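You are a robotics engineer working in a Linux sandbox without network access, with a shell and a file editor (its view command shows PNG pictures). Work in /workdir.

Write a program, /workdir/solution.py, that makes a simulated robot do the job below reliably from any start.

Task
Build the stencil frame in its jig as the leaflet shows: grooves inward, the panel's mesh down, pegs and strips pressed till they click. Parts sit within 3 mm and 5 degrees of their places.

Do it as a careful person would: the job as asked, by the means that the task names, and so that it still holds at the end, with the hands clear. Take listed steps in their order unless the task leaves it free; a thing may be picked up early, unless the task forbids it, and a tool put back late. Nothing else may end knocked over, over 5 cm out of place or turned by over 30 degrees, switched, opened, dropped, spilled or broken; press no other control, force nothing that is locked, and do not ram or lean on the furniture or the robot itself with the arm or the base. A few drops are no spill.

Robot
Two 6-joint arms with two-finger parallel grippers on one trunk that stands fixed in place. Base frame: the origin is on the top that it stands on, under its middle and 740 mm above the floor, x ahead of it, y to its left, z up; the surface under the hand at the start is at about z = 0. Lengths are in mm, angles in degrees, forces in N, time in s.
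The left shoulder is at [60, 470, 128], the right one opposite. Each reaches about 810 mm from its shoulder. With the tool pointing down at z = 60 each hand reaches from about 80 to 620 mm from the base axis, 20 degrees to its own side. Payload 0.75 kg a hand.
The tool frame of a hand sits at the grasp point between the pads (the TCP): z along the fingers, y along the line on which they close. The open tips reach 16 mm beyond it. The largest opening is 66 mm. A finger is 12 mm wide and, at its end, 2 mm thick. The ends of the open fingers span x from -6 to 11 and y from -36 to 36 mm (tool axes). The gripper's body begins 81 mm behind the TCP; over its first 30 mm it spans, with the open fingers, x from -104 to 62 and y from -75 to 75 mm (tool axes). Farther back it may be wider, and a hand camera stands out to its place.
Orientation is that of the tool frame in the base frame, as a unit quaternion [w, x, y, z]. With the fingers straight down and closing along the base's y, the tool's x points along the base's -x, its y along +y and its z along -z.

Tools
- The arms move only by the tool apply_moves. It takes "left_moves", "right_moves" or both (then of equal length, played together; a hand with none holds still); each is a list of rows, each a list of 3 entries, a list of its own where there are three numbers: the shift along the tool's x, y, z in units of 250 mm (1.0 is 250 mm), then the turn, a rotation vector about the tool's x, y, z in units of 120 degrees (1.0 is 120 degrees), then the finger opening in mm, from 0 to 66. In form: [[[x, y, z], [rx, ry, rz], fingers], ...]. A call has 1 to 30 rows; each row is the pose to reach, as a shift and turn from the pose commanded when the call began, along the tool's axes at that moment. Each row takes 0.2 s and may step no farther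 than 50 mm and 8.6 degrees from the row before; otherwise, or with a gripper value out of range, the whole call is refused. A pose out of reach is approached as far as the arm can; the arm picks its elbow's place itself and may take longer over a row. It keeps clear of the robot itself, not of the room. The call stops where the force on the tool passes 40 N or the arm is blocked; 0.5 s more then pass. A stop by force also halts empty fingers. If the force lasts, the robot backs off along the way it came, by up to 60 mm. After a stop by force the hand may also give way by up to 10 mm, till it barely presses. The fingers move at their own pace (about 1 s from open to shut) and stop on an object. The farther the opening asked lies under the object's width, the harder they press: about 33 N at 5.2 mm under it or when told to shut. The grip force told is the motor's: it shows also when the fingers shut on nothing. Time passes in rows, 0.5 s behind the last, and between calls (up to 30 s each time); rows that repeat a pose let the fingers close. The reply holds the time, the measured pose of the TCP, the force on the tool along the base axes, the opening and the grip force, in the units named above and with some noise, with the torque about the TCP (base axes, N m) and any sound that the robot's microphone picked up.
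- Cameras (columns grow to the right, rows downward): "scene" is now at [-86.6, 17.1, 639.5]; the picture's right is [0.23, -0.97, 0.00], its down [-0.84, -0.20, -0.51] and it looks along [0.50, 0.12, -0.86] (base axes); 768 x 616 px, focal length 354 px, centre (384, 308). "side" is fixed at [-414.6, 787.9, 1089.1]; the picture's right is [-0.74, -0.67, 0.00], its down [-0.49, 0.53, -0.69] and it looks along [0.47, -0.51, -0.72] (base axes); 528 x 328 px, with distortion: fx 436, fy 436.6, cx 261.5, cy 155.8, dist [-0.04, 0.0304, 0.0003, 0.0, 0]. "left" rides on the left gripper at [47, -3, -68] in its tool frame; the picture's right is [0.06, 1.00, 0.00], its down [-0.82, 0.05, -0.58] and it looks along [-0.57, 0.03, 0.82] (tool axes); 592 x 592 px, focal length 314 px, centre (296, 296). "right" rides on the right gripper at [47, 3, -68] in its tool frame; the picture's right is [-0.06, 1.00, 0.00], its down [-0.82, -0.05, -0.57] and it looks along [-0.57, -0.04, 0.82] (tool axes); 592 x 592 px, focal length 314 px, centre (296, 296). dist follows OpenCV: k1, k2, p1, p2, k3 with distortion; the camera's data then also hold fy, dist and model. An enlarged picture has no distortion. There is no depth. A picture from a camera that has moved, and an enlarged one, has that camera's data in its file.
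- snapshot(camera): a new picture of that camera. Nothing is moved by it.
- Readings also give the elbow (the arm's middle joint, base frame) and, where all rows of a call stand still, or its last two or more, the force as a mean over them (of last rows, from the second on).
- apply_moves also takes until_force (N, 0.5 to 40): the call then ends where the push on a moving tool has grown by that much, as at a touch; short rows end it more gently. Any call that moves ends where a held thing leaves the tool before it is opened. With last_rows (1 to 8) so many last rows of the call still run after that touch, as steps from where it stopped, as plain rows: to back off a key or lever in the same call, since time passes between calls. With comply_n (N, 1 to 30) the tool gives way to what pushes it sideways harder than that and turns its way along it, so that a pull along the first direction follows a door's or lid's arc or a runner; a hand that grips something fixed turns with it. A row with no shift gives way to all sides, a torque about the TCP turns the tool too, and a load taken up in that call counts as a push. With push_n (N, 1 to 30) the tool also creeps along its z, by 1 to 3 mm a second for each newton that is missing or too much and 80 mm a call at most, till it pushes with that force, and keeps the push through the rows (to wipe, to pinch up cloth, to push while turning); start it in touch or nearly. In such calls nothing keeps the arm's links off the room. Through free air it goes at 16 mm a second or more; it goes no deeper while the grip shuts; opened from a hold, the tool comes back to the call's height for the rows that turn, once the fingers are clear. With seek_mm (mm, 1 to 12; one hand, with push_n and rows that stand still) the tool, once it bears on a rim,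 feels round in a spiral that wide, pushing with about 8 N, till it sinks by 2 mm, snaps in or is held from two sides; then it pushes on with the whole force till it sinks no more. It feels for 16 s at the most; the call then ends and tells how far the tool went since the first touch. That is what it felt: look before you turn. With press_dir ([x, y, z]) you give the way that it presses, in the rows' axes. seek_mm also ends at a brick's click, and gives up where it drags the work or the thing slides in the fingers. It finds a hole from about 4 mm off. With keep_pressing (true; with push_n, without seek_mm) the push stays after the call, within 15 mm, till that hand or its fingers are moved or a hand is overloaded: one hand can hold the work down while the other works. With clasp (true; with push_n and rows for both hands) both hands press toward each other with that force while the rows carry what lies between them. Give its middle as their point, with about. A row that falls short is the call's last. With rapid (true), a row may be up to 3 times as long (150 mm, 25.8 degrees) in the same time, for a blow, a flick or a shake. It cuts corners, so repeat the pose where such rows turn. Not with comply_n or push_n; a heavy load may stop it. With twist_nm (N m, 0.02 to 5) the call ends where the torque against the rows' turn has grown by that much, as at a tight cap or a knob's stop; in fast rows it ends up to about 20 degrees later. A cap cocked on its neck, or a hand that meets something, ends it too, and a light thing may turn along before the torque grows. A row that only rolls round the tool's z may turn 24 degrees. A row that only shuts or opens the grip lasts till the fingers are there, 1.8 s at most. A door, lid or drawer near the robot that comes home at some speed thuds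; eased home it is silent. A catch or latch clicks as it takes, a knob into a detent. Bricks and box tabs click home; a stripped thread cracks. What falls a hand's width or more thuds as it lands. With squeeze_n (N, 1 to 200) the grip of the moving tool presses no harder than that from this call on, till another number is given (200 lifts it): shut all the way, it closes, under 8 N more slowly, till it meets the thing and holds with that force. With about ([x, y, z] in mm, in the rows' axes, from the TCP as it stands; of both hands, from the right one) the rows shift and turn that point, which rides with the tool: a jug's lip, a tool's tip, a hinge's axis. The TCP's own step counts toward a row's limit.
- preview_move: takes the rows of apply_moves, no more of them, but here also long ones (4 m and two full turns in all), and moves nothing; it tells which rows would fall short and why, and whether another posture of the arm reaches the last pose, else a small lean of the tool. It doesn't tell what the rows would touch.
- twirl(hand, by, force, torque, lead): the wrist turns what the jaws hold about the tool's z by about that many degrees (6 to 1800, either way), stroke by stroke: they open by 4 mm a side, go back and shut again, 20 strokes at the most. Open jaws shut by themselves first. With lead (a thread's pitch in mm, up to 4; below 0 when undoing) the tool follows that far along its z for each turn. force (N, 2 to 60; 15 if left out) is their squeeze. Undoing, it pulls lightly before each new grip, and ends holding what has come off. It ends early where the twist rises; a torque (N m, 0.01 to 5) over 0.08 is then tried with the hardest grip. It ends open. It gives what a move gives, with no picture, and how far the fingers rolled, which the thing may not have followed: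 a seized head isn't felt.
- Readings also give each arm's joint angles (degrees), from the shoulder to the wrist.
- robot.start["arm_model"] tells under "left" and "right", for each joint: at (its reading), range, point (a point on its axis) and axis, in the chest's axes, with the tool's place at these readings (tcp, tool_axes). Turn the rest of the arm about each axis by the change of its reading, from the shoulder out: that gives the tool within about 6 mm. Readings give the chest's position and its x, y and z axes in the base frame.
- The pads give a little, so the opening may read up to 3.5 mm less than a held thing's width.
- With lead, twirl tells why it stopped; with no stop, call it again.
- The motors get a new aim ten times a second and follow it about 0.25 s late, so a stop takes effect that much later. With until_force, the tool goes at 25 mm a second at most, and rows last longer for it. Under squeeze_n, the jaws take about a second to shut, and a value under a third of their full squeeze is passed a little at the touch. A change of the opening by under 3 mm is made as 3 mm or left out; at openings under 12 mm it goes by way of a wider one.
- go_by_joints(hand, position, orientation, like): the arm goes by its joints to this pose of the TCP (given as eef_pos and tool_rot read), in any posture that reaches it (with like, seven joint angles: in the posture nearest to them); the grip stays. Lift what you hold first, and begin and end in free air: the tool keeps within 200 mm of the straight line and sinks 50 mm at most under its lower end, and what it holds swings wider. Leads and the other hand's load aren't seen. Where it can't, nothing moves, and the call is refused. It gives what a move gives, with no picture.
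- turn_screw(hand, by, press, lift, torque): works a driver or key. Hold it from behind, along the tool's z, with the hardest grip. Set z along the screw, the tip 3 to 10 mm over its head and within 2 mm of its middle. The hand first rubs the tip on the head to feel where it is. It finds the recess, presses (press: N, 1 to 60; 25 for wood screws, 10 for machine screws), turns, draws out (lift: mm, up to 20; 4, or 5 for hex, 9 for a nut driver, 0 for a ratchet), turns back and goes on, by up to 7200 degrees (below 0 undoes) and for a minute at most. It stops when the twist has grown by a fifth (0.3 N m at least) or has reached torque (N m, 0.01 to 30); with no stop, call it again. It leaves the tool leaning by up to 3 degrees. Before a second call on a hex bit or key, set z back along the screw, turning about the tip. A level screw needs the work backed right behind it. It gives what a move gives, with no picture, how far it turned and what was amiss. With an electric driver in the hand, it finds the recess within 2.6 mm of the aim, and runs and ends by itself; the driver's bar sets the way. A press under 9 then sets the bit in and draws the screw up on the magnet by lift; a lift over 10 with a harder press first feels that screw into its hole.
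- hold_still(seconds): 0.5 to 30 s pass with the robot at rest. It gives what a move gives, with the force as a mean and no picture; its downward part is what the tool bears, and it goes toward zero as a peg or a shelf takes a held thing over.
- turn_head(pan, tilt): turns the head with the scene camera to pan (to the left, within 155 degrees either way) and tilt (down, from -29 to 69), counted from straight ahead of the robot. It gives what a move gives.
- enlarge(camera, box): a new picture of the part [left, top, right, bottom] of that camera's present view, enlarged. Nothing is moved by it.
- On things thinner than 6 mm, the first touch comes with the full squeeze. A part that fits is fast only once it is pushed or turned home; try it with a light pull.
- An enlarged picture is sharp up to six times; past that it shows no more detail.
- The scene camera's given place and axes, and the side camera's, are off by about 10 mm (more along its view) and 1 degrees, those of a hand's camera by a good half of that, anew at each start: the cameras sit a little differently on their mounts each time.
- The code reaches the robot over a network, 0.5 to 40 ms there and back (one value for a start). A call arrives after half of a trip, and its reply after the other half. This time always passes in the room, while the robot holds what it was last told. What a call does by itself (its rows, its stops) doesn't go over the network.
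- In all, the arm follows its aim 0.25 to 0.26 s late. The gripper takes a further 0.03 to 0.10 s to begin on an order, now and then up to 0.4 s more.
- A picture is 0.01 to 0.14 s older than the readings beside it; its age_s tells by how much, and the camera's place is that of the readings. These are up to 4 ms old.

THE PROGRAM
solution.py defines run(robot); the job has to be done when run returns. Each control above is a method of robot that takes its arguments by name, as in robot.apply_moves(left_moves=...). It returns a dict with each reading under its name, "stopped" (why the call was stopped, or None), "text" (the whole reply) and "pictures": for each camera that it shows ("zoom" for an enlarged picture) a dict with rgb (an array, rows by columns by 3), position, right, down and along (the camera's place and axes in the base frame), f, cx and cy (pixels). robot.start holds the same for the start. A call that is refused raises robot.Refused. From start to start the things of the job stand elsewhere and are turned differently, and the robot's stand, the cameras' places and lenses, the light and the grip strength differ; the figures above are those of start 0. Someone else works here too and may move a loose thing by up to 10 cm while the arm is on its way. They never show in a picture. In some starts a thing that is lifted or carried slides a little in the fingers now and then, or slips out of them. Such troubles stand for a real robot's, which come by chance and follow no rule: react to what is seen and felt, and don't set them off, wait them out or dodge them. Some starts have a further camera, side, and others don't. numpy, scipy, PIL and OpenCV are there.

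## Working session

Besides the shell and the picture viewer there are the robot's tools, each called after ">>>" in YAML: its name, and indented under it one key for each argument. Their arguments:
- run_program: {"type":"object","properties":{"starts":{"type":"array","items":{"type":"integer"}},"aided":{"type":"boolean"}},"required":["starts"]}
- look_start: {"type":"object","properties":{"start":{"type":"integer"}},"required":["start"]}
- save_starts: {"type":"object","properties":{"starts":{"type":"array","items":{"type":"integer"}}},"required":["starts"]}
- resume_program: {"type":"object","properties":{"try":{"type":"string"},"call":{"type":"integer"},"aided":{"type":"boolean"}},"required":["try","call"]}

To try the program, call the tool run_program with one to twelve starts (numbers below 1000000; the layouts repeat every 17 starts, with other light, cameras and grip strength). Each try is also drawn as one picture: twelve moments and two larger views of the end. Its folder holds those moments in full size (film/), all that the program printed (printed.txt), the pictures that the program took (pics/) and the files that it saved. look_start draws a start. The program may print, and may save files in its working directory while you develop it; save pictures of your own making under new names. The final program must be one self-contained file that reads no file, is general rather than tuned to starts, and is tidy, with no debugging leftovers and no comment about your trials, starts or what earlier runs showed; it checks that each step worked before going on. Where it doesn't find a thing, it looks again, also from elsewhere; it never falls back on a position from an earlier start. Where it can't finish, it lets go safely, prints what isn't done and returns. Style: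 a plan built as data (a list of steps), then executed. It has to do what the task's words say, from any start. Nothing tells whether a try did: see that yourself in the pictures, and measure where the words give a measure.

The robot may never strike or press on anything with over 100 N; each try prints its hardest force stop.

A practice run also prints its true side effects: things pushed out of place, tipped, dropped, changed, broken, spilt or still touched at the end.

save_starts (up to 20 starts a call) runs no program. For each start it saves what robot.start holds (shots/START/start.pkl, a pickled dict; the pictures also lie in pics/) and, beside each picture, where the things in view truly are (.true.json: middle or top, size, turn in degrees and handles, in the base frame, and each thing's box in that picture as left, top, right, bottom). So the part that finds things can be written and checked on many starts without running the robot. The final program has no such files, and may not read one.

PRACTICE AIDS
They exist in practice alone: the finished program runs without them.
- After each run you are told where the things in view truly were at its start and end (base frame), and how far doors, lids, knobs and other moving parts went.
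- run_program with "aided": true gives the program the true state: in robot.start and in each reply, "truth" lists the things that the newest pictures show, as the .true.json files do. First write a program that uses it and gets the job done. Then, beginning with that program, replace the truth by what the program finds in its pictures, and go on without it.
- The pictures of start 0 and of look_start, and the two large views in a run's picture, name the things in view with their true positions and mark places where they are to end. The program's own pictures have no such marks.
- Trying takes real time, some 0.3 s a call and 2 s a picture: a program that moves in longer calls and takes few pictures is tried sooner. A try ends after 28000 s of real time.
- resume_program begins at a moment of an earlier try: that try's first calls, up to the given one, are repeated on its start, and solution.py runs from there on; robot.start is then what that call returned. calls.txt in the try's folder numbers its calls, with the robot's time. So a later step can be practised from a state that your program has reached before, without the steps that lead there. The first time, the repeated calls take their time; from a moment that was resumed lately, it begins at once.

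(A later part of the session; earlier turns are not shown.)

>>> run_program:
  starts: [0,3,19,23,21,22,24,25,26,27,28,29]

```text
start 0: the program ran to its end; ended at 1619 s after 890 calls; force stops 0; side effects: none; picture: runs/019_start0/film.png
truly, at the start (base frame, mm): long frame bar middle [233.0, 467.0, 19.0], turned 97.0 degrees; short frame bar middle [448.0, -215.0, 19.0], turned -90.0 degrees; long frame bar middle [299.0, 380.0, 19.0], turned -90.0 degrees; short frame bar middle [510.0, -215.0, 19.0], turned -90.0 degrees; stencil panel middle [501.0, 436.0, 19.0], turned -39.0 degrees; corner peg middle [153.0, -102.0, 9.0], turned 139.0 degrees; corner peg middle [142.0, -178.0, 9.0], turned -147.0 degrees; corner peg middle [243.0, -349.0, 18.0], turned 122.0 degrees; corner peg middle [295.0, -289.0, 25.0], turned -106.0 degrees; locking strip middle [295.0, -155.0, 21.0], turned -90.0 degrees; locking strip middle [348.0, -357.0, 18.0], turned 144.0 degrees; locking strip middle [342.0, -155.0, 21.0], turned -90.0 degrees; locking strip middle [593.0, -218.0, 9.0], turned -170.0 degrees; locking strip middle [166.0, -326.0, 9.0], turned 2.0 degrees; locking strip middle [389.0, -275.0, 21.0], turned -90.0 degrees; frame jig middle [370.0, 80.0, 21.0], turned -90.0 degrees
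truly, at the end (base frame, mm): long frame bar middle [453.0, 80.0, 33.0], turned 90.0 degrees; short frame bar middle [370.0, -33.0, 33.0], turned 0.0 degrees; long frame bar middle [287.0, 79.0, 33.0], turned -90.0 degrees; short frame bar middle [370.0, 193.0, 33.0], turned -180.0 degrees; stencil panel middle [370.0, 80.0, 33.0], turned 90.0 degrees; corner peg middle [454.0, 193.0, 40.0], turned 103.0 degrees; corner peg middle [287.0, 192.0, 41.0], turned 105.0 degrees; corner peg middle [286.0, -34.0, 41.0], turned -148.0 degrees; corner peg middle [453.0, -33.0, 41.0], turned -117.0 degrees; locking strip middle [291.0, 34.0, 44.0], turned 90.0 degrees; locking strip middle [292.0, 124.0, 44.0], turned 90.0 degrees; locking strip middle [448.0, 35.0, 44.0], turned -90.0 degrees; locking strip middle [370.0, 188.0, 44.0], turned 0.0 degrees; locking strip middle [448.0, 125.0, 44.0], turned -91.0 degrees; locking strip middle [369.0, -28.0, 44.0], turned 0.0 degrees
seat peg 3: the peg has slipped in the fingers
seat peg 4: something is in the way of the fingers
  r = _umath_linalg.det(a, signature=signature)
seat peg 4: SVD did not converge
The frame is built.

start 3: the program ran to its end; ended at 1239 s after 753 calls; force stops 0; side effects: none; picture: runs/019_start3/film.png
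truly, at the start (base frame, mm): long frame bar middle [136.0, 291.0, 16.0], turned -160.0 degrees; short frame bar middle [448.0, -265.0, 19.0], turned -90.0 degrees; long frame bar middle [299.0, 330.0, 19.0], turned -90.0 degrees; short frame bar middle [510.0, -265.0, 19.0], turned -90.0 degrees; stencil panel middle [476.0, 333.0, 19.0], turned -3.0 degrees; corner peg middle [201.0, -110.0, 12.0], turned -167.0 degrees; corner peg middle [469.0, -398.0, 18.0], turned 150.0 degrees; corner peg middle [271.0, -450.0, 9.0], turned -92.0 degrees; corner peg middle [236.0, -427.0, 15.0], turned -13.0 degrees; locking strip middle [295.0, -205.0, 21.0], turned -90.0 degrees; locking strip middle [340.0, -442.0, 8.0], turned 133.0 degrees; locking strip middle [158.0, -235.0, 9.0], turned 25.0 degrees; locking strip middle [342.0, -325.0, 21.0], turned -90.0 degrees; locking strip middle [576.0, -248.0, 9.0], turned 91.0 degrees; locking strip middle [158.0, -358.0, 9.0], turned 9.0 degrees; frame jig middle [370.0, 30.0, 21.0], turned -90.0 degrees
truly, at the end (base frame, mm): long frame bar middle [453.0, 29.0, 33.0], turned 90.0 degrees; short frame bar middle [369.0, 143.0, 33.0], turned 180.0 degrees; long frame bar middle [287.0, 31.0, 33.0], turned -90.0 degrees; short frame bar middle [371.0, -83.0, 33.0], turned 0.0 degrees; stencil panel middle [370.0, 30.0, 33.0], turned 90.0 degrees; corner peg middle [288.0, -82.0, 41.0], turned -155.0 degrees; corner peg middle [452.0, 142.0, 40.0], turned 87.0 degrees; corner peg middle [453.0, -84.0, 40.0], turned -90.0 degrees; corner peg middle [286.0, 144.0, 40.0], turned 13.0 degrees; locking strip middle [292.0, -14.0, 44.0], turned 90.0 degrees; locking strip middle [369.0, 138.0, 44.0], turned 179.0 degrees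; locking strip middle [292.0, 76.0, 44.0], turned 90.0 degrees; locking strip middle [371.0, -78.0, 44.0], turned 0.0 degrees; locking strip middle [448.0, -16.0, 44.0], turned 90.0 degrees; locking strip middle [448.0, 74.0, 44.0], turned -90.0 degrees
The frame is built.

start 19: the program ran to its end; ended at 1341 s after 765 calls; force stops 0; side effects: none; picture: runs/019_start19/film.png
truly, at the start (base frame, mm): long frame bar middle [235.0, 380.0, 19.0], turned -90.0 degrees; short frame bar middle [448.0, -215.0, 19.0], turned -90.0 degrees; long frame bar middle [299.0, 380.0, 19.0], turned -90.0 degrees; short frame bar middle [598.0, -252.0, 10.0], turned -123.0 degrees; stencil panel middle [440.0, 380.0, 19.0], turned -90.0 degrees; corner peg middle [210.0, -134.0, 18.0], turned -85.0 degrees; corner peg middle [205.0, -340.0, 18.0], turned 59.0 degrees; corner peg middle [393.0, -100.0, 18.0], turned -49.0 degrees; corner peg middle [262.0, -234.0, 18.0], turned -77.0 degrees; locking strip middle [159.0, -167.0, 9.0], turned -62.0 degrees; locking strip middle [293.0, -391.0, 9.0], turned 7.0 degrees; locking strip middle [342.0, -155.0, 21.0], turned -90.0 degrees; locking strip middle [367.0, -228.0, 17.0], turned 7.0 degrees; locking strip middle [170.0, -252.0, 9.0], turned 130.0 degrees; locking strip middle [432.0, -396.0, 9.0], turned 12.0 degrees; frame jig middle [370.0, 80.0, 21.0], turned -90.0 degrees
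truly, at the end (base frame, mm): long frame bar middle [452.0, 81.0, 33.0], turned 90.0 degrees; short frame bar middle [369.0, -33.0, 33.0], turned 0.0 degrees; long frame bar middle [286.0, 79.0, 33.0], turned -90.0 degrees; short frame bar middle [369.0, 194.0, 33.0], turned -179.0 degrees; stencil panel middle [369.0, 81.0, 33.0], turned -90.0 degrees; corner peg middle [286.0, 192.0, 40.0], turned 82.0 degrees; corner peg middle [286.0, -34.0, 40.0], turned 175.0 degrees; corner peg middle [452.0, 194.0, 40.0], turned 100.0 degrees; corner peg middle [452.0, -32.0, 40.0], turned -83.0 degrees; locking strip middle [369.0, -28.0, 44.0], turned -180.0 degrees; locking strip middle [369.0, 189.0, 44.0], turned 0.0 degrees; locking strip middle [291.0, 34.0, 44.0], turned 90.0 degrees; locking strip middle [447.0, 36.0, 44.0], turned -90.0 degrees; locking strip middle [291.0, 124.0, 44.0], turned -90.0 degrees; locking strip middle [447.0, 126.0, 44.0], turned -90.0 degrees
seat long bar 1: a long bar is no longer where it was
seat peg 3: the fingers missed a peg
The frame is built.

start 23: the program ran to its end; ended at 1214 s after 705 calls; force stops 0; side effects: none; picture: runs/019_start23/film.png
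truly, at the start (base frame, mm): long frame bar middle [102.0, 177.0, 10.0], turned -99.0 degrees; short frame bar middle [448.0, -415.0, 19.0], turned -90.0 degrees; long frame bar middle [299.0, 245.0, 19.0], turned 102.0 degrees; short frame bar middle [581.0, -426.0, 15.0], turned 140.0 degrees; stencil panel middle [503.0, 212.0, 19.0], turned -90.0 degrees; corner peg middle [144.0, -265.0, 8.0], turned -25.0 degrees; corner peg middle [210.0, -424.0, 18.0], turned 169.0 degrees; corner peg middle [326.0, -306.0, 18.0], turned -51.0 degrees; corner peg middle [194.0, -494.0, 15.0], turned -67.0 degrees; locking strip middle [138.0, -350.0, 9.0], turned -33.0 degrees; locking strip middle [200.0, -588.0, 9.0], turned -1.0 degrees; locking strip middle [275.0, -495.0, 17.0], turned -78.0 degrees; locking strip middle [275.0, -376.0, 17.0], turned -97.0 degrees; locking strip middle [389.0, -355.0, 21.0], turned -90.0 degrees; locking strip middle [327.0, -529.0, 17.0], turned 93.0 degrees; frame parts board middle [370.0, -120.0, 12.0], turned -90.0 degrees
truly, at the end (base frame, mm): long frame bar middle [286.0, -119.0, 33.0], turned -90.0 degrees; short frame bar middle [369.0, -233.0, 33.0], turned 0.0 degrees; long frame bar middle [452.0, -120.0, 33.0], turned 90.0 degrees; short frame bar middle [369.0, -6.0, 33.0], turned 180.0 degrees; stencil panel middle [369.0, -120.0, 33.0], turned -90.0 degrees; corner peg middle [286.0, -232.0, 41.0], turned 126.0 degrees; corner peg middle [452.0, -7.0, 40.0], turned -84.0 degrees; corner peg middle [452.0, -233.0, 40.0], turned -85.0 degrees; corner peg middle [286.0, -6.0, 40.0], turned 110.0 degrees; locking strip middle [291.0, -74.0, 44.0], turned -90.0 degrees; locking strip middle [291.0, -164.0, 44.0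], turned -90.0 degrees; locking strip middle [447.0, -75.0, 44.0], turned -90.0 degrees; locking strip middle [369.0, -11.0, 44.0], turned 0.0 degrees; locking strip middle [447.0, -165.0, 44.0], turned -90.0 degrees; locking strip middle [369.0, -228.0, 44.0], turned 180.0 degrees
The frame is built.

start 21: the program ran to its end; ended at 1181 s after 687 calls; force stops 1, the hardest at 40 N; side effects: none; picture: runs/019_start21/film.png
truly, at the start (base frame, mm): long frame bar middle [230.0, 356.0, 19.0], turned -91.0 degrees; short frame bar middle [448.0, -265.0, 19.0], turned -90.0 degrees; long frame bar middle [299.0, 330.0, 19.0], turned -90.0 degrees; short frame bar middle [585.0, -229.0, 15.0], turned 12.0 degrees; stencil panel middle [495.0, 328.0, 19.0], turned 178.0 degrees; corner peg middle [159.0, -152.0, 9.0], turned -86.0 degrees; corner peg middle [236.0, -427.0, 9.0], turned -11.0 degrees; corner peg middle [195.0, -228.0, 15.0], turned 71.0 degrees; corner peg middle [164.0, -325.0, 15.0], turned -129.0 degrees; locking strip middle [295.0, -205.0, 21.0], turned -90.0 degrees; locking strip middle [313.0, -385.0, 17.0], turned -95.0 degrees; locking strip middle [523.0, -355.0, 18.0], turned -28.0 degrees; locking strip middle [182.0, -398.0, 9.0], turned 124.0 degrees; locking strip middle [389.0, -205.0, 21.0], turned -90.0 degrees; locking strip middle [313.0, -297.0, 21.0], turned -56.0 degrees; frame jig middle [370.0, 30.0, 21.0], turned -90.0 degrees
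truly, at the end (base frame, mm): long frame bar middle [454.0, 30.0, 33.0], turned 90.0 degrees; short frame bar middle [179.0, 145.0, 23.0], turned -111.0 degrees; long frame bar middle [287.0, 30.0, 33.0], turned -90.0 degrees; short frame bar middle [369.0, 143.0, 33.0], turned 179.0 degrees; stencil panel middle [495.0, 328.0, 19.0], turned 178.0 degrees; corner peg middle [159.0, -152.0, 9.0], turned -86.0 degrees; corner peg middle [236.0, -427.0, 9.0], turned -11.0 degrees; corner peg middle [195.0, -228.0, 15.0], turned 71.0 degrees; corner peg middle [164.0, -325.0, 15.0], turned -129.0 degrees; locking strip middle [295.0, -205.0, 21.0], turned -90.0 degrees; locking strip middle [313.0, -384.0, 17.0], turned -95.0 degrees; locking strip middle [523.0, -355.0, 18.0], turned -28.0 degrees; locking strip middle [182.0, -398.0, 9.0], turned 124.0 degrees; locking strip middle [322.0, -204.0, 23.0], turned -90.0 degrees; locking strip middle [313.0, -297.0, 21.0], turned -56.0 degrees
seat short bar 2: the short bar has slipped in the fingers
seat short bar 1: something is in the way of a short bar
seat short bar 1: the right arm found no clear way
seat short bar 1: something is in the way of the fingers
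seat short bar 2: the short bar has slipped in the fingers
seat short bar 2: the right arm found no clear way
seat short bar 2: the right arm found no clear way
seat short bar 2: the right arm found no clear way
seat short bar 2: the right arm found no clear way
seat short bar 2: the right arm found no clear way
seat short bar 2: the right arm found no clear way
seat short bar 2: the right arm found no clear way
Not done: seat short bar 2; seat peg 1; press peg 1 till it clicks; seat peg 2; press peg 2 till it clicks; seat peg 3; press peg 3 till it clicks; seat peg 4; press peg 4 till it clicks; seat panel 1; seat strip 1; press strip 1 till it clicks; seat strip 2; press strip 2 till it clicks; seat strip 3; press strip 3 till it clicks; seat strip 4; press strip 4 till it clicks; seat strip 5; press strip 5 till it clicks; seat strip 6; press strip 6 till it clicks; clear the hands and look the frame over

start 22: the program ran to its end; ended at 239 s after 147 calls; force stops 0; side effects: none; picture: runs/019_start22/film.png
truly, at the start (base frame, mm): long frame bar middle [213.0, 467.0, 19.0], turned -88.0 degrees; short frame bar middle [448.0, -115.0, 19.0], turned -90.0 degrees; long frame bar middle [299.0, 480.0, 19.0], turned -90.0 degrees; short frame bar middle [561.0, -187.0, 10.0], turned -90.0 degrees; stencil panel middle [492.0, 511.0, 19.0], turned 161.0 degrees; corner peg middle [164.0, 13.0, 9.0], turned 167.0 degrees; corner peg middle [382.0, -235.0, 18.0], turned -40.0 degrees; corner peg middle [395.0, -115.0, 18.0], turned 83.0 degrees; corner peg middle [160.0, -237.0, 8.0], turned 64.0 degrees; locking strip middle [295.0, -55.0, 21.0], turned -90.0 degrees; locking strip middle [168.0, -102.0, 9.0], turned -31.0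 degrees; locking strip middle [342.0, -55.0, 21.0], turned -90.0 degrees; locking strip middle [342.0, -175.0, 21.0], turned -90.0 degrees; locking strip middle [389.0, -55.0, 21.0], turned -90.0 degrees; locking strip middle [281.0, -249.0, 18.0], turned -133.0 degrees; frame jig middle [370.0, 180.0, 21.0], turned -90.0 degrees
truly, at the end (base frame, mm): long frame bar middle [213.0, 467.0, 19.0], turned -88.0 degrees; short frame bar middle [448.0, -115.0, 19.0], turned -90.0 degrees; long frame bar middle [453.0, 180.0, 33.0], turned 90.0 degrees; short frame bar middle [561.0, -187.0, 10.0], turned -90.0 degrees; stencil panel middle [492.0, 511.0, 19.0], turned 161.0 degrees; corner peg middle [164.0, 13.0, 9.0], turned 167.0 degrees; corner peg middle [381.0, -236.0, 18.0], turned -117.0 degrees; corner peg middle [394.0, -115.0, 18.0], turned 160.0 degrees; corner peg middle [160.0, -237.0, 8.0], turned 64.0 degrees; locking strip middle [295.0, -55.0, 21.0], turned -90.0 degrees; locking strip middle [168.0, -102.0, 9.0], turned -31.0 degrees; locking strip middle [342.0, -55.0, 21.0], turned -90.0 degrees; locking strip middle [342.0, -175.0, 21.0], turned -90.0 degrees; locking strip middle [389.0, -55.0, 21.0], turned -90.0 degrees; locking strip middle [281.0, -249.0, 18.0], turned -133.0 degrees; frame jig middle [370.0, 180.0, 21.0], turned -90.0 degrees
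seat long bar 2: something is in the way of the fingers
seat long bar 2: something is in the way of the fingers
seat long bar 2: the left arm found no clear way
seat long bar 2: it found no way there; nothing moved
seat long bar 2: it found no way there; nothing moved
seat long bar 2: it found no way there; nothing moved
seat long bar 2: it found no way there; nothing moved
seat long bar 2: it found no way there; nothing moved
seat long bar 2: it found no way there; nothing moved
Not done: seat long bar 2; seat short bar 1; seat short bar 2; seat peg 1; press peg 1 till it clicks; seat peg 2; press peg 2 till it clicks; seat peg 3; press peg 3 till it clicks; seat peg 4; press peg 4 till it clicks; seat panel 1; seat strip 1; press strip 1 till it clicks; seat strip 2; press strip 2 till it clicks; seat strip 3; press strip 3 till it clicks; seat strip 4; press strip 4 till it clicks; seat strip 5; press strip 5 till it clicks; seat strip 6; press strip 6 till it clicks; clear the hands and look the frame over

start 24: the program ran to its end; ended at 1234 s after 917 calls; force stops 3, the hardest at 56 N; side effects: none; picture: runs/019_start24/film.png
truly, at the start (base frame, mm): long frame bar middle [199.0, 389.0, 18.0], turned -98.0 degrees; short frame bar middle [448.0, -215.0, 19.0], turned -90.0 degrees; long frame bar middle [299.0, 380.0, 19.0], turned -90.0 degrees; short frame bar middle [582.0, -228.0, 15.0], turned 137.0 degrees; stencil panel middle [457.0, 473.0, 19.0], turned -165.0 degrees; corner peg middle [138.0, -144.0, 9.0], turned -116.0 degrees; corner peg middle [406.0, -364.0, 12.0], turned -89.0 degrees; corner peg middle [260.0, -351.0, 18.0], turned -144.0 degrees; corner peg middle [273.0, -293.0, 18.0], turned -40.0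 degrees; locking strip middle [295.0, -155.0, 21.0], turned -90.0 degrees; locking strip middle [324.0, -381.0, 14.0], turned 64.0 degrees; locking strip middle [170.0, -260.0, 8.0], turned -142.0 degrees; locking strip middle [342.0, -275.0, 21.0], turned -90.0 degrees; locking strip middle [389.0, -155.0, 21.0], turned -90.0 degrees; locking strip middle [184.0, -386.0, 9.0], turned -37.0 degrees; frame jig middle [370.0, 80.0, 21.0], turned -90.0 degrees
truly, at the end (base frame, mm): long frame bar middle [166.0, 145.0, 15.0], turned -106.0 degrees; short frame bar middle [449.0, -215.0, 19.0], turned -90.0 degrees; long frame bar middle [541.0, 59.0, 31.0], turned -87.0 degrees; short frame bar middle [584.0, -228.0, 15.0], turned 138.0 degrees; stencil panel middle [458.0, 473.0, 19.0], turned -165.0 degrees; corner peg middle [138.0, -144.0, 9.0], turned -116.0 degrees; corner peg middle [407.0, -365.0, 12.0], turned -67.0 degrees; corner peg middle [261.0, -352.0, 18.0], turned -144.0 degrees; corner peg middle [274.0, -293.0, 18.0], turned -40.0 degrees; locking strip middle [296.0, -155.0, 21.0], turned -90.0 degrees; locking strip middle [325.0, -383.0, 13.0], turned 63.0 degrees; locking strip middle [170.0, -260.0, 8.0], turned -142.0 degrees; locking strip middle [343.0, -275.0, 21.0], turned -90.0 degrees; locking strip middle [390.0, -155.0, 21.0], turned -90.0 degrees; locking strip middle [184.0, -386.0, 9.0], turned -37.0 degrees
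seat long bar 2: something is in the way of a long bar
seat long bar 2: the long bar is not in the fingers as it should be
seat long bar 1: a long bar will not go in
seat long bar 1: a long bar will not go in
seat long bar 1: a long bar will not go in
seat long bar 1: a long bar will not go in
seat long bar 1: a long bar will not go in
seat long bar 1: a long bar will not go in
seat long bar 1: a long bar will not go in
Not done: seat long bar 1; seat long bar 2; seat short bar 1; seat short bar 2; seat peg 1; press peg 1 till it clicks; seat peg 2; press peg 2 till it clicks; seat peg 3; press peg 3 till it clicks; seat peg 4; press peg 4 till it clicks; seat panel 1; seat strip 1; press strip 1 till it clicks; seat strip 2; press strip 2 till it clicks; seat strip 3; press strip 3 till it clicks; seat strip 4; press strip 4 till it clicks; seat strip 5; press strip 5 till it clicks; seat strip 6; press strip 6 till it clicks; clear the hands and look the frame over

start 25: the program ran to its end; ended at 1892 s after 1130 calls; force stops 11, the hardest at 40 N; side effects: none; picture: runs/019_start25/film.png
truly, at the start (base frame, mm): long frame bar middle [210.0, 359.0, 19.0], turned -87.0 degrees; short frame bar middle [471.0, -205.0, 19.0], turned 81.0 degrees; long frame bar middle [299.0, 380.0, 19.0], turned -90.0 degrees; short frame bar middle [554.0, -295.0, 16.0], turned 79.0 degrees; stencil panel middle [450.0, 463.0, 19.0], turned 131.0 degrees; corner peg middle [135.0, -126.0, 9.0], turned -47.0 degrees; corner peg middle [243.0, -394.0, 9.0], turned -33.0 degrees; corner peg middle [150.0, -346.0, 8.0], turned 145.0 degrees; corner peg middle [259.0, -278.0, 18.0], turned -148.0 degrees; locking strip middle [295.0, -155.0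, 21.0], turned -90.0 degrees; locking strip middle [295.0, -353.0, 18.0], turned 71.0 degrees; locking strip middle [184.0, -312.0, 12.0], turned -93.0 degrees; locking strip middle [182.0, -203.0, 8.0], turned 95.0 degrees; locking strip middle [397.0, -376.0, 14.0], turned 116.0 degrees; locking strip middle [389.0, -275.0, 21.0], turned -90.0 degrees; frame jig middle [370.0, 80.0, 21.0], turned -90.0 degrees
truly, at the end (base frame, mm): long frame bar middle [448.0, 60.0, 33.0], turned 91.0 degrees; short frame bar middle [367.0, -55.0, 33.0], turned 1.0 degrees; long frame bar middle [282.0, 57.0, 33.0], turned -89.0 degrees; short frame bar middle [363.0, 171.0, 33.0], turned -179.0 degrees; stencil panel middle [366.0, 59.0, 33.0], turned 91.0 degrees; corner peg middle [446.0, 173.0, 41.0], turned 93.0 degrees; corner peg middle [284.0, -56.0, 40.0], turned -139.0 degrees; corner peg middle [280.0, 169.0, 40.0], turned 101.0 degrees; corner peg middle [450.0, -53.0, 41.0], turned -21.0 degrees; locking strip middle [286.0, 102.0, 44.0], turned 91.0 degrees; locking strip middle [288.0, 12.0, 44.0], turned 91.0 degrees; locking strip middle [442.0, 105.0, 44.0], turned 91.0 degrees; locking strip middle [366.0, 230.0, 18.0], turned -179.0 degrees; locking strip middle [444.0, 15.0, 44.0], turned -89.0 degrees; locking strip middle [367.0, -50.0, 44.0], turned -179.0 degrees
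calibrate the left arm: the left camera cannot make out the jig
seat peg 3: something is in the way of the fingers
seat peg 3: the fingers missed a peg
seat strip 6: a strip will not go in
press strip 6 till it clicks: a strip has not clicked
seat strip 6: a strip is no longer where it was
seat strip 6: a strip cannot be made out
seat strip 6: a strip is no longer where it was
seat strip 6: a strip is no longer where it was
seat strip 6: a strip is no longer where it was
seat strip 6: there is no way to take a strip
seat strip 6: there is no way to take a strip
Not done: seat strip 6; press strip 6 till it clicks; clear the hands and look the frame over

start 26: the program ran to its end; ended at 1160 s after 678 calls; force stops 0; side effects: none; picture: runs/019_start26/film.png
truly, at the start (base frame, mm): long frame bar middle [235.0, 380.0, 19.0], turned -90.0 degrees; short frame bar middle [448.0, -215.0, 19.0], turned -90.0 degrees; long frame bar middle [299.0, 380.0, 19.0], turned -90.0 degrees; short frame bar middle [554.0, -246.0, 15.0], turned 98.0 degrees; stencil panel middle [445.0, 440.0, 19.0], turned 97.0 degrees; corner peg middle [226.0, -79.0, 18.0], turned -80.0 degrees; corner peg middle [396.0, -95.0, 18.0], turned -117.0 degrees; corner peg middle [328.0, -352.0, 18.0], turned 44.0 degrees; corner peg middle [229.0, -328.0, 18.0], turned -82.0 degrees; locking strip middle [157.0, -145.0, 9.0], turned 72.0 degrees; locking strip middle [142.0, -242.0, 9.0], turned -138.0 degrees; locking strip middle [148.0, -350.0, 9.0], turned 153.0 degrees; locking strip middle [307.0, -201.0, 17.0], turned 7.0 degrees; locking strip middle [399.0, -209.0, 20.0], turned -98.0 degrees; locking strip middle [252.0, -389.0, 8.0], turned -146.0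 degrees; frame jig middle [370.0, 80.0, 21.0], turned -90.0 degrees
truly, at the end (base frame, mm): long frame bar middle [454.0, 80.0, 33.0], turned 90.0 degrees; short frame bar middle [371.0, -33.0, 33.0], turned 0.0 degrees; long frame bar middle [288.0, 80.0, 33.0], turned -90.0 degrees; short frame bar middle [370.0, 193.0, 33.0], turned -180.0 degrees; stencil panel middle [371.0, 79.0, 33.0], turned -90.0 degrees; corner peg middle [289.0, -33.0, 40.0], turned 171.0 degrees; corner peg middle [454.0, 193.0, 40.0], turned 102.0 degrees; corner peg middle [454.0, -33.0, 40.0], turned -114.0 degrees; corner peg middle [287.0, 193.0, 41.0], turned 100.0 degrees; locking strip middle [293.0, 35.0, 44.0], turned 91.0 degrees; locking strip middle [371.0, -28.0, 44.0], turned -180.0 degrees; locking strip middle [148.0, -350.0, 9.0], turned 153.0 degrees; locking strip middle [370.0, 188.0, 44.0], turned 0.0 degrees; locking strip middle [293.0, 125.0, 44.0], turned -89.0 degrees; locking strip middle [449.0, 125.0, 44.0], turned 90.0 degrees
seat strip 4: something is in the way of the fingers
seat strip 6: something is in the way of the fingers
seat strip 6: something is in the way of the fingers
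seat strip 6: the right arm found no clear way
seat strip 6: it found no way there; nothing moved
seat strip 6: it found no way there; nothing moved
seat strip 6: it found no way there; nothing moved
seat strip 6: it found no way there; nothing moved
seat strip 6: it found no way there; nothing moved
seat strip 6: it found no way there; nothing moved
Not done: seat strip 6; press strip 6 till it clicks; clear the hands and look the frame over

start 27: the program ran to its end; ended at 1313 s after 754 calls; force stops 0; side effects: none; picture: runs/019_start27/film.png
truly, at the start (base frame, mm): long frame bar middle [235.0, 380.0, 19.0], turned -90.0 degrees; short frame bar middle [448.0, -215.0, 19.0], turned -90.0 degrees; long frame bar middle [299.0, 380.0, 19.0], turned -90.0 degrees; short frame bar middle [609.0, -256.0, 10.0], turned -78.0 degrees; stencil panel middle [457.0, 463.0, 19.0], turned 96.0 degrees; corner peg middle [183.0, -72.0, 8.0], turned -153.0 degrees; corner peg middle [309.0, -324.0, 18.0], turned -96.0 degrees; corner peg middle [246.0, -376.0, 8.0], turned 126.0 degrees; corner peg middle [275.0, -235.0, 18.0], turned 128.0 degrees; locking strip middle [174.0, -120.0, 9.0], turned -159.0 degrees; locking strip middle [154.0, -213.0, 9.0], turned 134.0 degrees; locking strip middle [342.0, -155.0, 21.0], turned -90.0 degrees; locking strip middle [180.0, -355.0, 9.0], turned -43.0 degrees; locking strip middle [389.0, -155.0, 21.0], turned -90.0 degrees; locking strip middle [499.0, -320.0, 18.0], turned 76.0 degrees; frame jig middle [370.0, 80.0, 21.0], turned -90.0 degrees
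truly, at the end (base frame, mm): long frame bar middle [451.0, 81.0, 33.0], turned 90.0 degrees; short frame bar middle [369.0, -33.0, 33.0], turned 0.0 degrees; long frame bar middle [286.0, 80.0, 33.0], turned -90.0 degrees; short frame bar middle [368.0, 194.0, 33.0], turned -180.0 degrees; stencil panel middle [369.0, 80.0, 33.0], turned 90.0 degrees; corner peg middle [451.0, 194.0, 40.0], turned 154.0 degrees; corner peg middle [286.0, -33.0, 40.0], turned -126.0 degrees; corner peg middle [452.0, -32.0, 40.0], turned -76.0 degrees; corner peg middle [286.0, 193.0, 40.0], turned 81.0 degrees; locking strip middle [369.0, -28.0, 44.0], turned 0.0 degrees; locking strip middle [291.0, 35.0, 44.0], turned -90.0 degrees; locking strip middle [369.0, 189.0, 44.0], turned -180.0 degrees; locking strip middle [180.0, -355.0, 9.0], turned -43.0 degrees; locking strip middle [446.0, 126.0, 44.0], turned 90.0 degrees; locking strip middle [291.0, 125.0, 44.0], turned -90.0 degrees
seat strip 6: something is in the way of the fingers
seat strip 6: something is in the way of the fingers
seat strip 6: the right arm found no clear way
seat strip 6: the right arm found no clear way
seat strip 6: the right arm found no clear way
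seat strip 6: the right arm found no clear way
seat strip 6: it found no way there; nothing moved
seat strip 6: it found no way there; nothing moved
seat strip 6: it found no way there; nothing moved
Not done: seat strip 6; press strip 6 till it clicks; clear the hands and look the frame over

start 28: the program ran to its end; ended at 1256 s after 701 calls; force stops 0; side effects: none; picture: runs/019_start28/film.png
truly, at the start (base frame, mm): long frame bar middle [222.0, 404.0, 19.0], turned -90.0 degrees; short frame bar middle [448.0, -215.0, 19.0], turned -90.0 degrees; long frame bar middle [299.0, 380.0, 19.0], turned -90.0 degrees; short frame bar middle [510.0, -215.0, 19.0], turned -90.0 degrees; stencil panel middle [490.0, 461.0, 19.0], turned 152.0 degrees; corner peg middle [175.0, -105.0, 9.0], turned -3.0 degrees; corner peg middle [190.0, -340.0, 9.0], turned 105.0 degrees; corner peg middle [178.0, -282.0, 9.0], turned 173.0 degrees; corner peg middle [226.0, -381.0, 8.0], turned -46.0 degrees; locking strip middle [149.0, -114.0, 9.0], turned -58.0 degrees; locking strip middle [341.0, -216.0, 18.0], turned -180.0 degrees; locking strip middle [315.0, -103.0, 17.0], turned 8.0 degrees; locking strip middle [289.0, -389.0, 9.0], turned 146.0 degrees; locking strip middle [580.0, -182.0, 9.0], turned 126.0 degrees; locking strip middle [396.0, -347.0, 18.0], turned 89.0 degrees; frame jig middle [370.0, 80.0, 21.0], turned -90.0 degrees
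truly, at the end (base frame, mm): long frame bar middle [452.0, 79.0, 33.0], turned 90.0 degrees; short frame bar middle [369.0, -34.0, 33.0], turned 0.0 degrees; long frame bar middle [286.0, 79.0, 33.0], turned -90.0 degrees; short frame bar middle [368.0, 193.0, 33.0], turned -180.0 degrees; stencil panel middle [368.0, 79.0, 33.0], turned -90.0 degrees; corner peg middle [286.0, -34.0, 40.0], turned -69.0 degrees; corner peg middle [452.0, -34.0, 40.0], turned -46.0 degrees; corner peg middle [452.0, 192.0, 40.0], turned -101.0 degrees; corner peg middle [286.0, 192.0, 41.0], turned 82.0 degrees; locking strip middle [291.0, 34.0, 44.0], turned 90.0 degrees; locking strip middle [447.0, 124.0, 44.0], turned 90.0 degrees; locking strip middle [447.0, 34.0, 44.0], turned 90.0 degrees; locking strip middle [291.0, 124.0, 44.0], turned 90.0 degrees; locking strip middle [368.0, 188.0, 44.0], turned 180.0 degrees; locking strip middle [369.0, -29.0, 44.0], turned 0.0 degrees
The frame is built.

start 29: the program ran to its end; ended at 1296 s after 784 calls; force stops 0; side effects: none; picture: runs/019_start29/film.png
truly, at the start (base frame, mm): long frame bar middle [229.0, 452.0, 19.0], turned 100.0 degrees; short frame bar middle [448.0, -215.0, 19.0], turned -90.0 degrees; long frame bar middle [299.0, 380.0, 19.0], turned -90.0 degrees; short frame bar middle [510.0, -215.0, 19.0], turned -90.0 degrees; stencil panel middle [409.0, 460.0, 19.0], turned -89.0 degrees; corner peg middle [184.0, -104.0, 15.0], turned -175.0 degrees; corner peg middle [554.0, -225.0, 9.0], turned 110.0 degrees; corner peg middle [170.0, -348.0, 8.0], turned -9.0 degrees; corner peg middle [346.0, -215.0, 18.0], turned -6.0 degrees; locking strip middle [295.0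, -155.0, 21.0], turned -90.0 degrees; locking strip middle [223.0, -390.0, 8.0], turned -47.0 degrees; locking strip middle [365.0, -118.0, 18.0], turned 91.0 degrees; locking strip middle [165.0, -250.0, 9.0], turned -165.0 degrees; locking strip middle [313.0, -380.0, 8.0], turned 12.0 degrees; locking strip middle [578.0, -172.0, 9.0], turned -177.0 degrees; frame jig middle [370.0, 80.0, 21.0], turned -90.0 degrees
truly, at the end (base frame, mm): long frame bar middle [453.0, 81.0, 33.0], turned 90.0 degrees; short frame bar middle [370.0, 194.0, 33.0], turned -180.0 degrees; long frame bar middle [287.0, 80.0, 33.0], turned -90.0 degrees; short frame bar middle [370.0, -33.0, 33.0], turned 0.0 degrees; stencil panel middle [370.0, 80.0, 33.0], turned 90.0 degrees; corner peg middle [287.0, 193.0, 40.0], turned 175.0 degrees; corner peg middle [286.0, -33.0, 40.0], turned -94.0 degrees; corner peg middle [453.0, 194.0, 41.0], turned 80.0 degrees; corner peg middle [453.0, -32.0, 40.0], turned -80.0 degrees; locking strip middle [370.0, -28.0, 44.0], turned -180.0 degrees; locking strip middle [223.0, -390.0, 8.0], turned -47.0 degrees; locking strip middle [292.0, 125.0, 44.0], turned -90.0 degrees; locking strip middle [291.0, 35.0, 44.0], turned -90.0 degrees; locking strip middle [370.0, 189.0, 44.0], turned -180.0 degrees; locking strip middle [448.0, 126.0, 44.0], turned 90.0 degrees
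press peg 4 till it clicks: the right arm found no clear way
seat strip 4: the right arm cannot go that way
seat strip 5: something is in the way of the fingers
seat strip 5: the fingers missed a strip
seat strip 6: something is in the way of the fingers
seat strip 6: something is in the way of the fingers
seat strip 6: the right arm found no clear way
seat strip 6: the right arm found no clear way
seat strip 6: it found no way there; nothing moved
seat strip 6: it found no way there; nothing moved
seat strip 6: it found no way there; nothing moved
seat strip 6: it found no way there; nothing moved
seat strip 6: it found no way there; nothing moved
Not done: seat strip 6; press strip 6 till it clicks; clear the hands and look the frame over
```

```bash
cd /workdir; for s in 22 26 27 29; do echo == $s; grep -n -E "TROUBLE|STOP|REFUSED|reach " runs/019_start$s/out.txt | tail -22 | cut -c1-250 | head -16; done
```

```text
== 22
16:    reach 0.95 [-0.61 -0.72  0.12 -0.04  0.08 -0.  ]
31:    reach 28.7 [-0.61 -1.1  28.7  -0.33  0.19  0.25]
32:TROUBLE seat long bar 2 something is in the way of the fingers 98 [('fit_part', 2313), ('pick_up', 2135), ('reach_for', 2078)]
53:    reach 53.85 [ -3.53 -14.85  53.85   3.11   2.9   -3.12]
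54:TROUBLE seat long bar 2 something is in the way of the fingers 122 [('fit_part', 2313), ('pick_up', 2135), ('reach_for', 2078)]
55:TROUBLE seat long bar 2 the left arm found no clear way 127 [('free_hands', 2391), ('park', 1631), ('travel', 1627)]
75:REFUSED go_by_joints it found no way there; nothing moved
76:TROUBLE seat long bar 2 it found no way there; nothing moved 138 Traceback (most recent call last):
108:REFUSED go_by_joints it found no way there; nothing moved
109:TROUBLE seat long bar 2 it found no way there; nothing moved 138 Traceback (most recent call last):
142:REFUSED go_by_joints it found no way there; nothing moved
143:TROUBLE seat long bar 2 it found no way there; nothing moved 138 Traceback (most recent call last):
176:REFUSED go_by_joints it found no way there; nothing moved
177:TROUBLE seat long bar 2 it found no way there; nothing moved 138 Traceback (most recent call last):
210:REFUSED go_by_joints it found no way there; nothing moved
211:TROUBLE seat long bar 2 it found no way there; nothing moved 138 Traceback (most recent call last):
== 26
279:    reach 0.78 [ 0.13 -0.48 -0.78  1.38  1.61 -1.04]
284:    reach 0.56 [-0.12  0.55 -0.13 -0.13 -0.1  -0.  ]
303:    reach 106.16 [ 24.42 -30.42 106.16 -27.71  -3.32  -8.98]
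304:TROUBLE seat strip 6 something is in the way of the fingers 627 [('fit_part', 2313), ('pick_up', 2135), ('reach_for', 2078)]
311:    reach 191.23 [ 49.35 -78.59 191.23 -43.97   0.63  -8.31]
312:TROUBLE seat strip 6 something is in the way of the fingers 650 [('fit_part', 2313), ('pick_up', 2135), ('reach_for', 2078)]
313:TROUBLE seat strip 6 the right arm found no clear way 657 [('free_hands', 2391), ('park', 1631), ('travel', 1627)]
319:REFUSED go_by_joints it found no way there; nothing moved
320:TROUBLE seat strip 6 it found no way there; nothing moved 669 Traceback (most recent call last):
352:REFUSED go_by_joints it found no way there; nothing moved
353:TROUBLE seat strip 6 it found no way there; nothing moved 669 Traceback (most recent call last):
386:REFUSED go_by_joints it found no way there; nothing moved
387:TROUBLE seat strip 6 it found no way there; nothing moved 669 Traceback (most recent call last):
420:REFUSED go_by_joints it found no way there; nothing moved
421:TROUBLE seat strip 6 it found no way there; nothing moved 669 Traceback (most recent call last):
454:REFUSED go_by_joints it found no way there; nothing moved
== 27
250:    reach 0.8 [ 0.65 -0.46  0.47  0.08 -0.39  0.09]
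269:    reach 0.73 [-0.41  0.41  0.73 -0.07 -0.27 -0.13]
274:    reach 0.93 [-0.53 -0.07 -0.93  0.05  0.09  0.01]
298:    reach 0.65 [ 0.47 -0.45  0.36 -0.08 -0.2  -0.08]
303:    reach 1.01 [-0.06 -0.53  1.01 -0.57 -0.64 -0.15]
327:    reach 12.81 [-2.63 -3.41 12.81 -0.07  0.17 -0.07]
328:TROUBLE seat strip 6 something is in the way of the fingers 668 [('fit_part', 2313), ('pick_up', 2135), ('reach_for', 2078)]
335:    reach 72.83 [-32.32   1.07  72.83  -2.22  -3.18  -5.74]
336:TROUBLE seat strip 6 something is in the way of the fingers 689 [('fit_part', 2313), ('pick_up', 2135), ('reach_for', 2078)]
337:TROUBLE seat strip 6 the right arm found no clear way 695 [('free_hands', 2391), ('park', 1631), ('travel', 1627)]
343:TROUBLE seat strip 6 the right arm found no clear way 708 [('fit_part', 2313), ('pick_up', 2123), ('travel', 1627)]
349:TROUBLE seat strip 6 the right arm found no clear way 722 [('fit_part', 2313), ('pick_up', 2123), ('travel', 1627)]
355:TROUBLE seat strip 6 the right arm found no clear way 736 [('fit_part', 2313), ('pick_up', 2123), ('travel', 1627)]
361:REFUSED go_by_joints it found no way there; nothing moved
362:TROUBLE seat strip 6 it found no way there; nothing moved 748 Traceback (most recent call last):
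394:REFUSED go_by_joints it found no way there; nothing moved
== 29
323:    reach 0.57 [ 0.21 -0.02  0.57  0.63  0.19 -0.19]
325:TROUBLE seat strip 5 the fingers missed a strip 660 [('fit_part', 2318), ('bring', 2300), ('hand_over', 2158), ('close_on', 2086)]
335:    reach 0.6 [-0.59 -0.15 -0.2  -0.03 -0.04  0.03]
353:    reach 92.23 [ 12.94 -31.02  92.23 -10.21  18.58  -2.91]
354:TROUBLE seat strip 6 something is in the way of the fingers 721 [('fit_part', 2313), ('pick_up', 2135), ('reach_for', 2078)]
361:    reach 69.77 [ 13.6  -44.15  69.77   4.72  10.64  -9.59]
362:TROUBLE seat strip 6 something is in the way of the fingers 743 [('fit_part', 2313), ('pick_up', 2135), ('reach_for', 2078)]
363:TROUBLE seat strip 6 the right arm found no clear way 749 [('free_hands', 2391), ('park', 1631), ('travel', 1627)]
369:TROUBLE seat strip 6 the right arm found no clear way 764 [('fit_part', 2313), ('pick_up', 2123), ('travel', 1627)]
375:REFUSED go_by_joints it found no way there; nothing moved
376:TROUBLE seat strip 6 it found no way there; nothing moved 776 Traceback (most recent call last):
408:REFUSED go_by_joints it found no way there; nothing moved
409:TROUBLE seat strip 6 it found no way there; nothing moved 776 Traceback (most recent call last):
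442:REFUSED go_by_joints it found no way there; nothing moved
443:TROUBLE seat strip 6 it found no way there; nothing moved 776 Traceback (most recent call last):
476:REFUSED go_by_joints it found no way there; nothing moved
```

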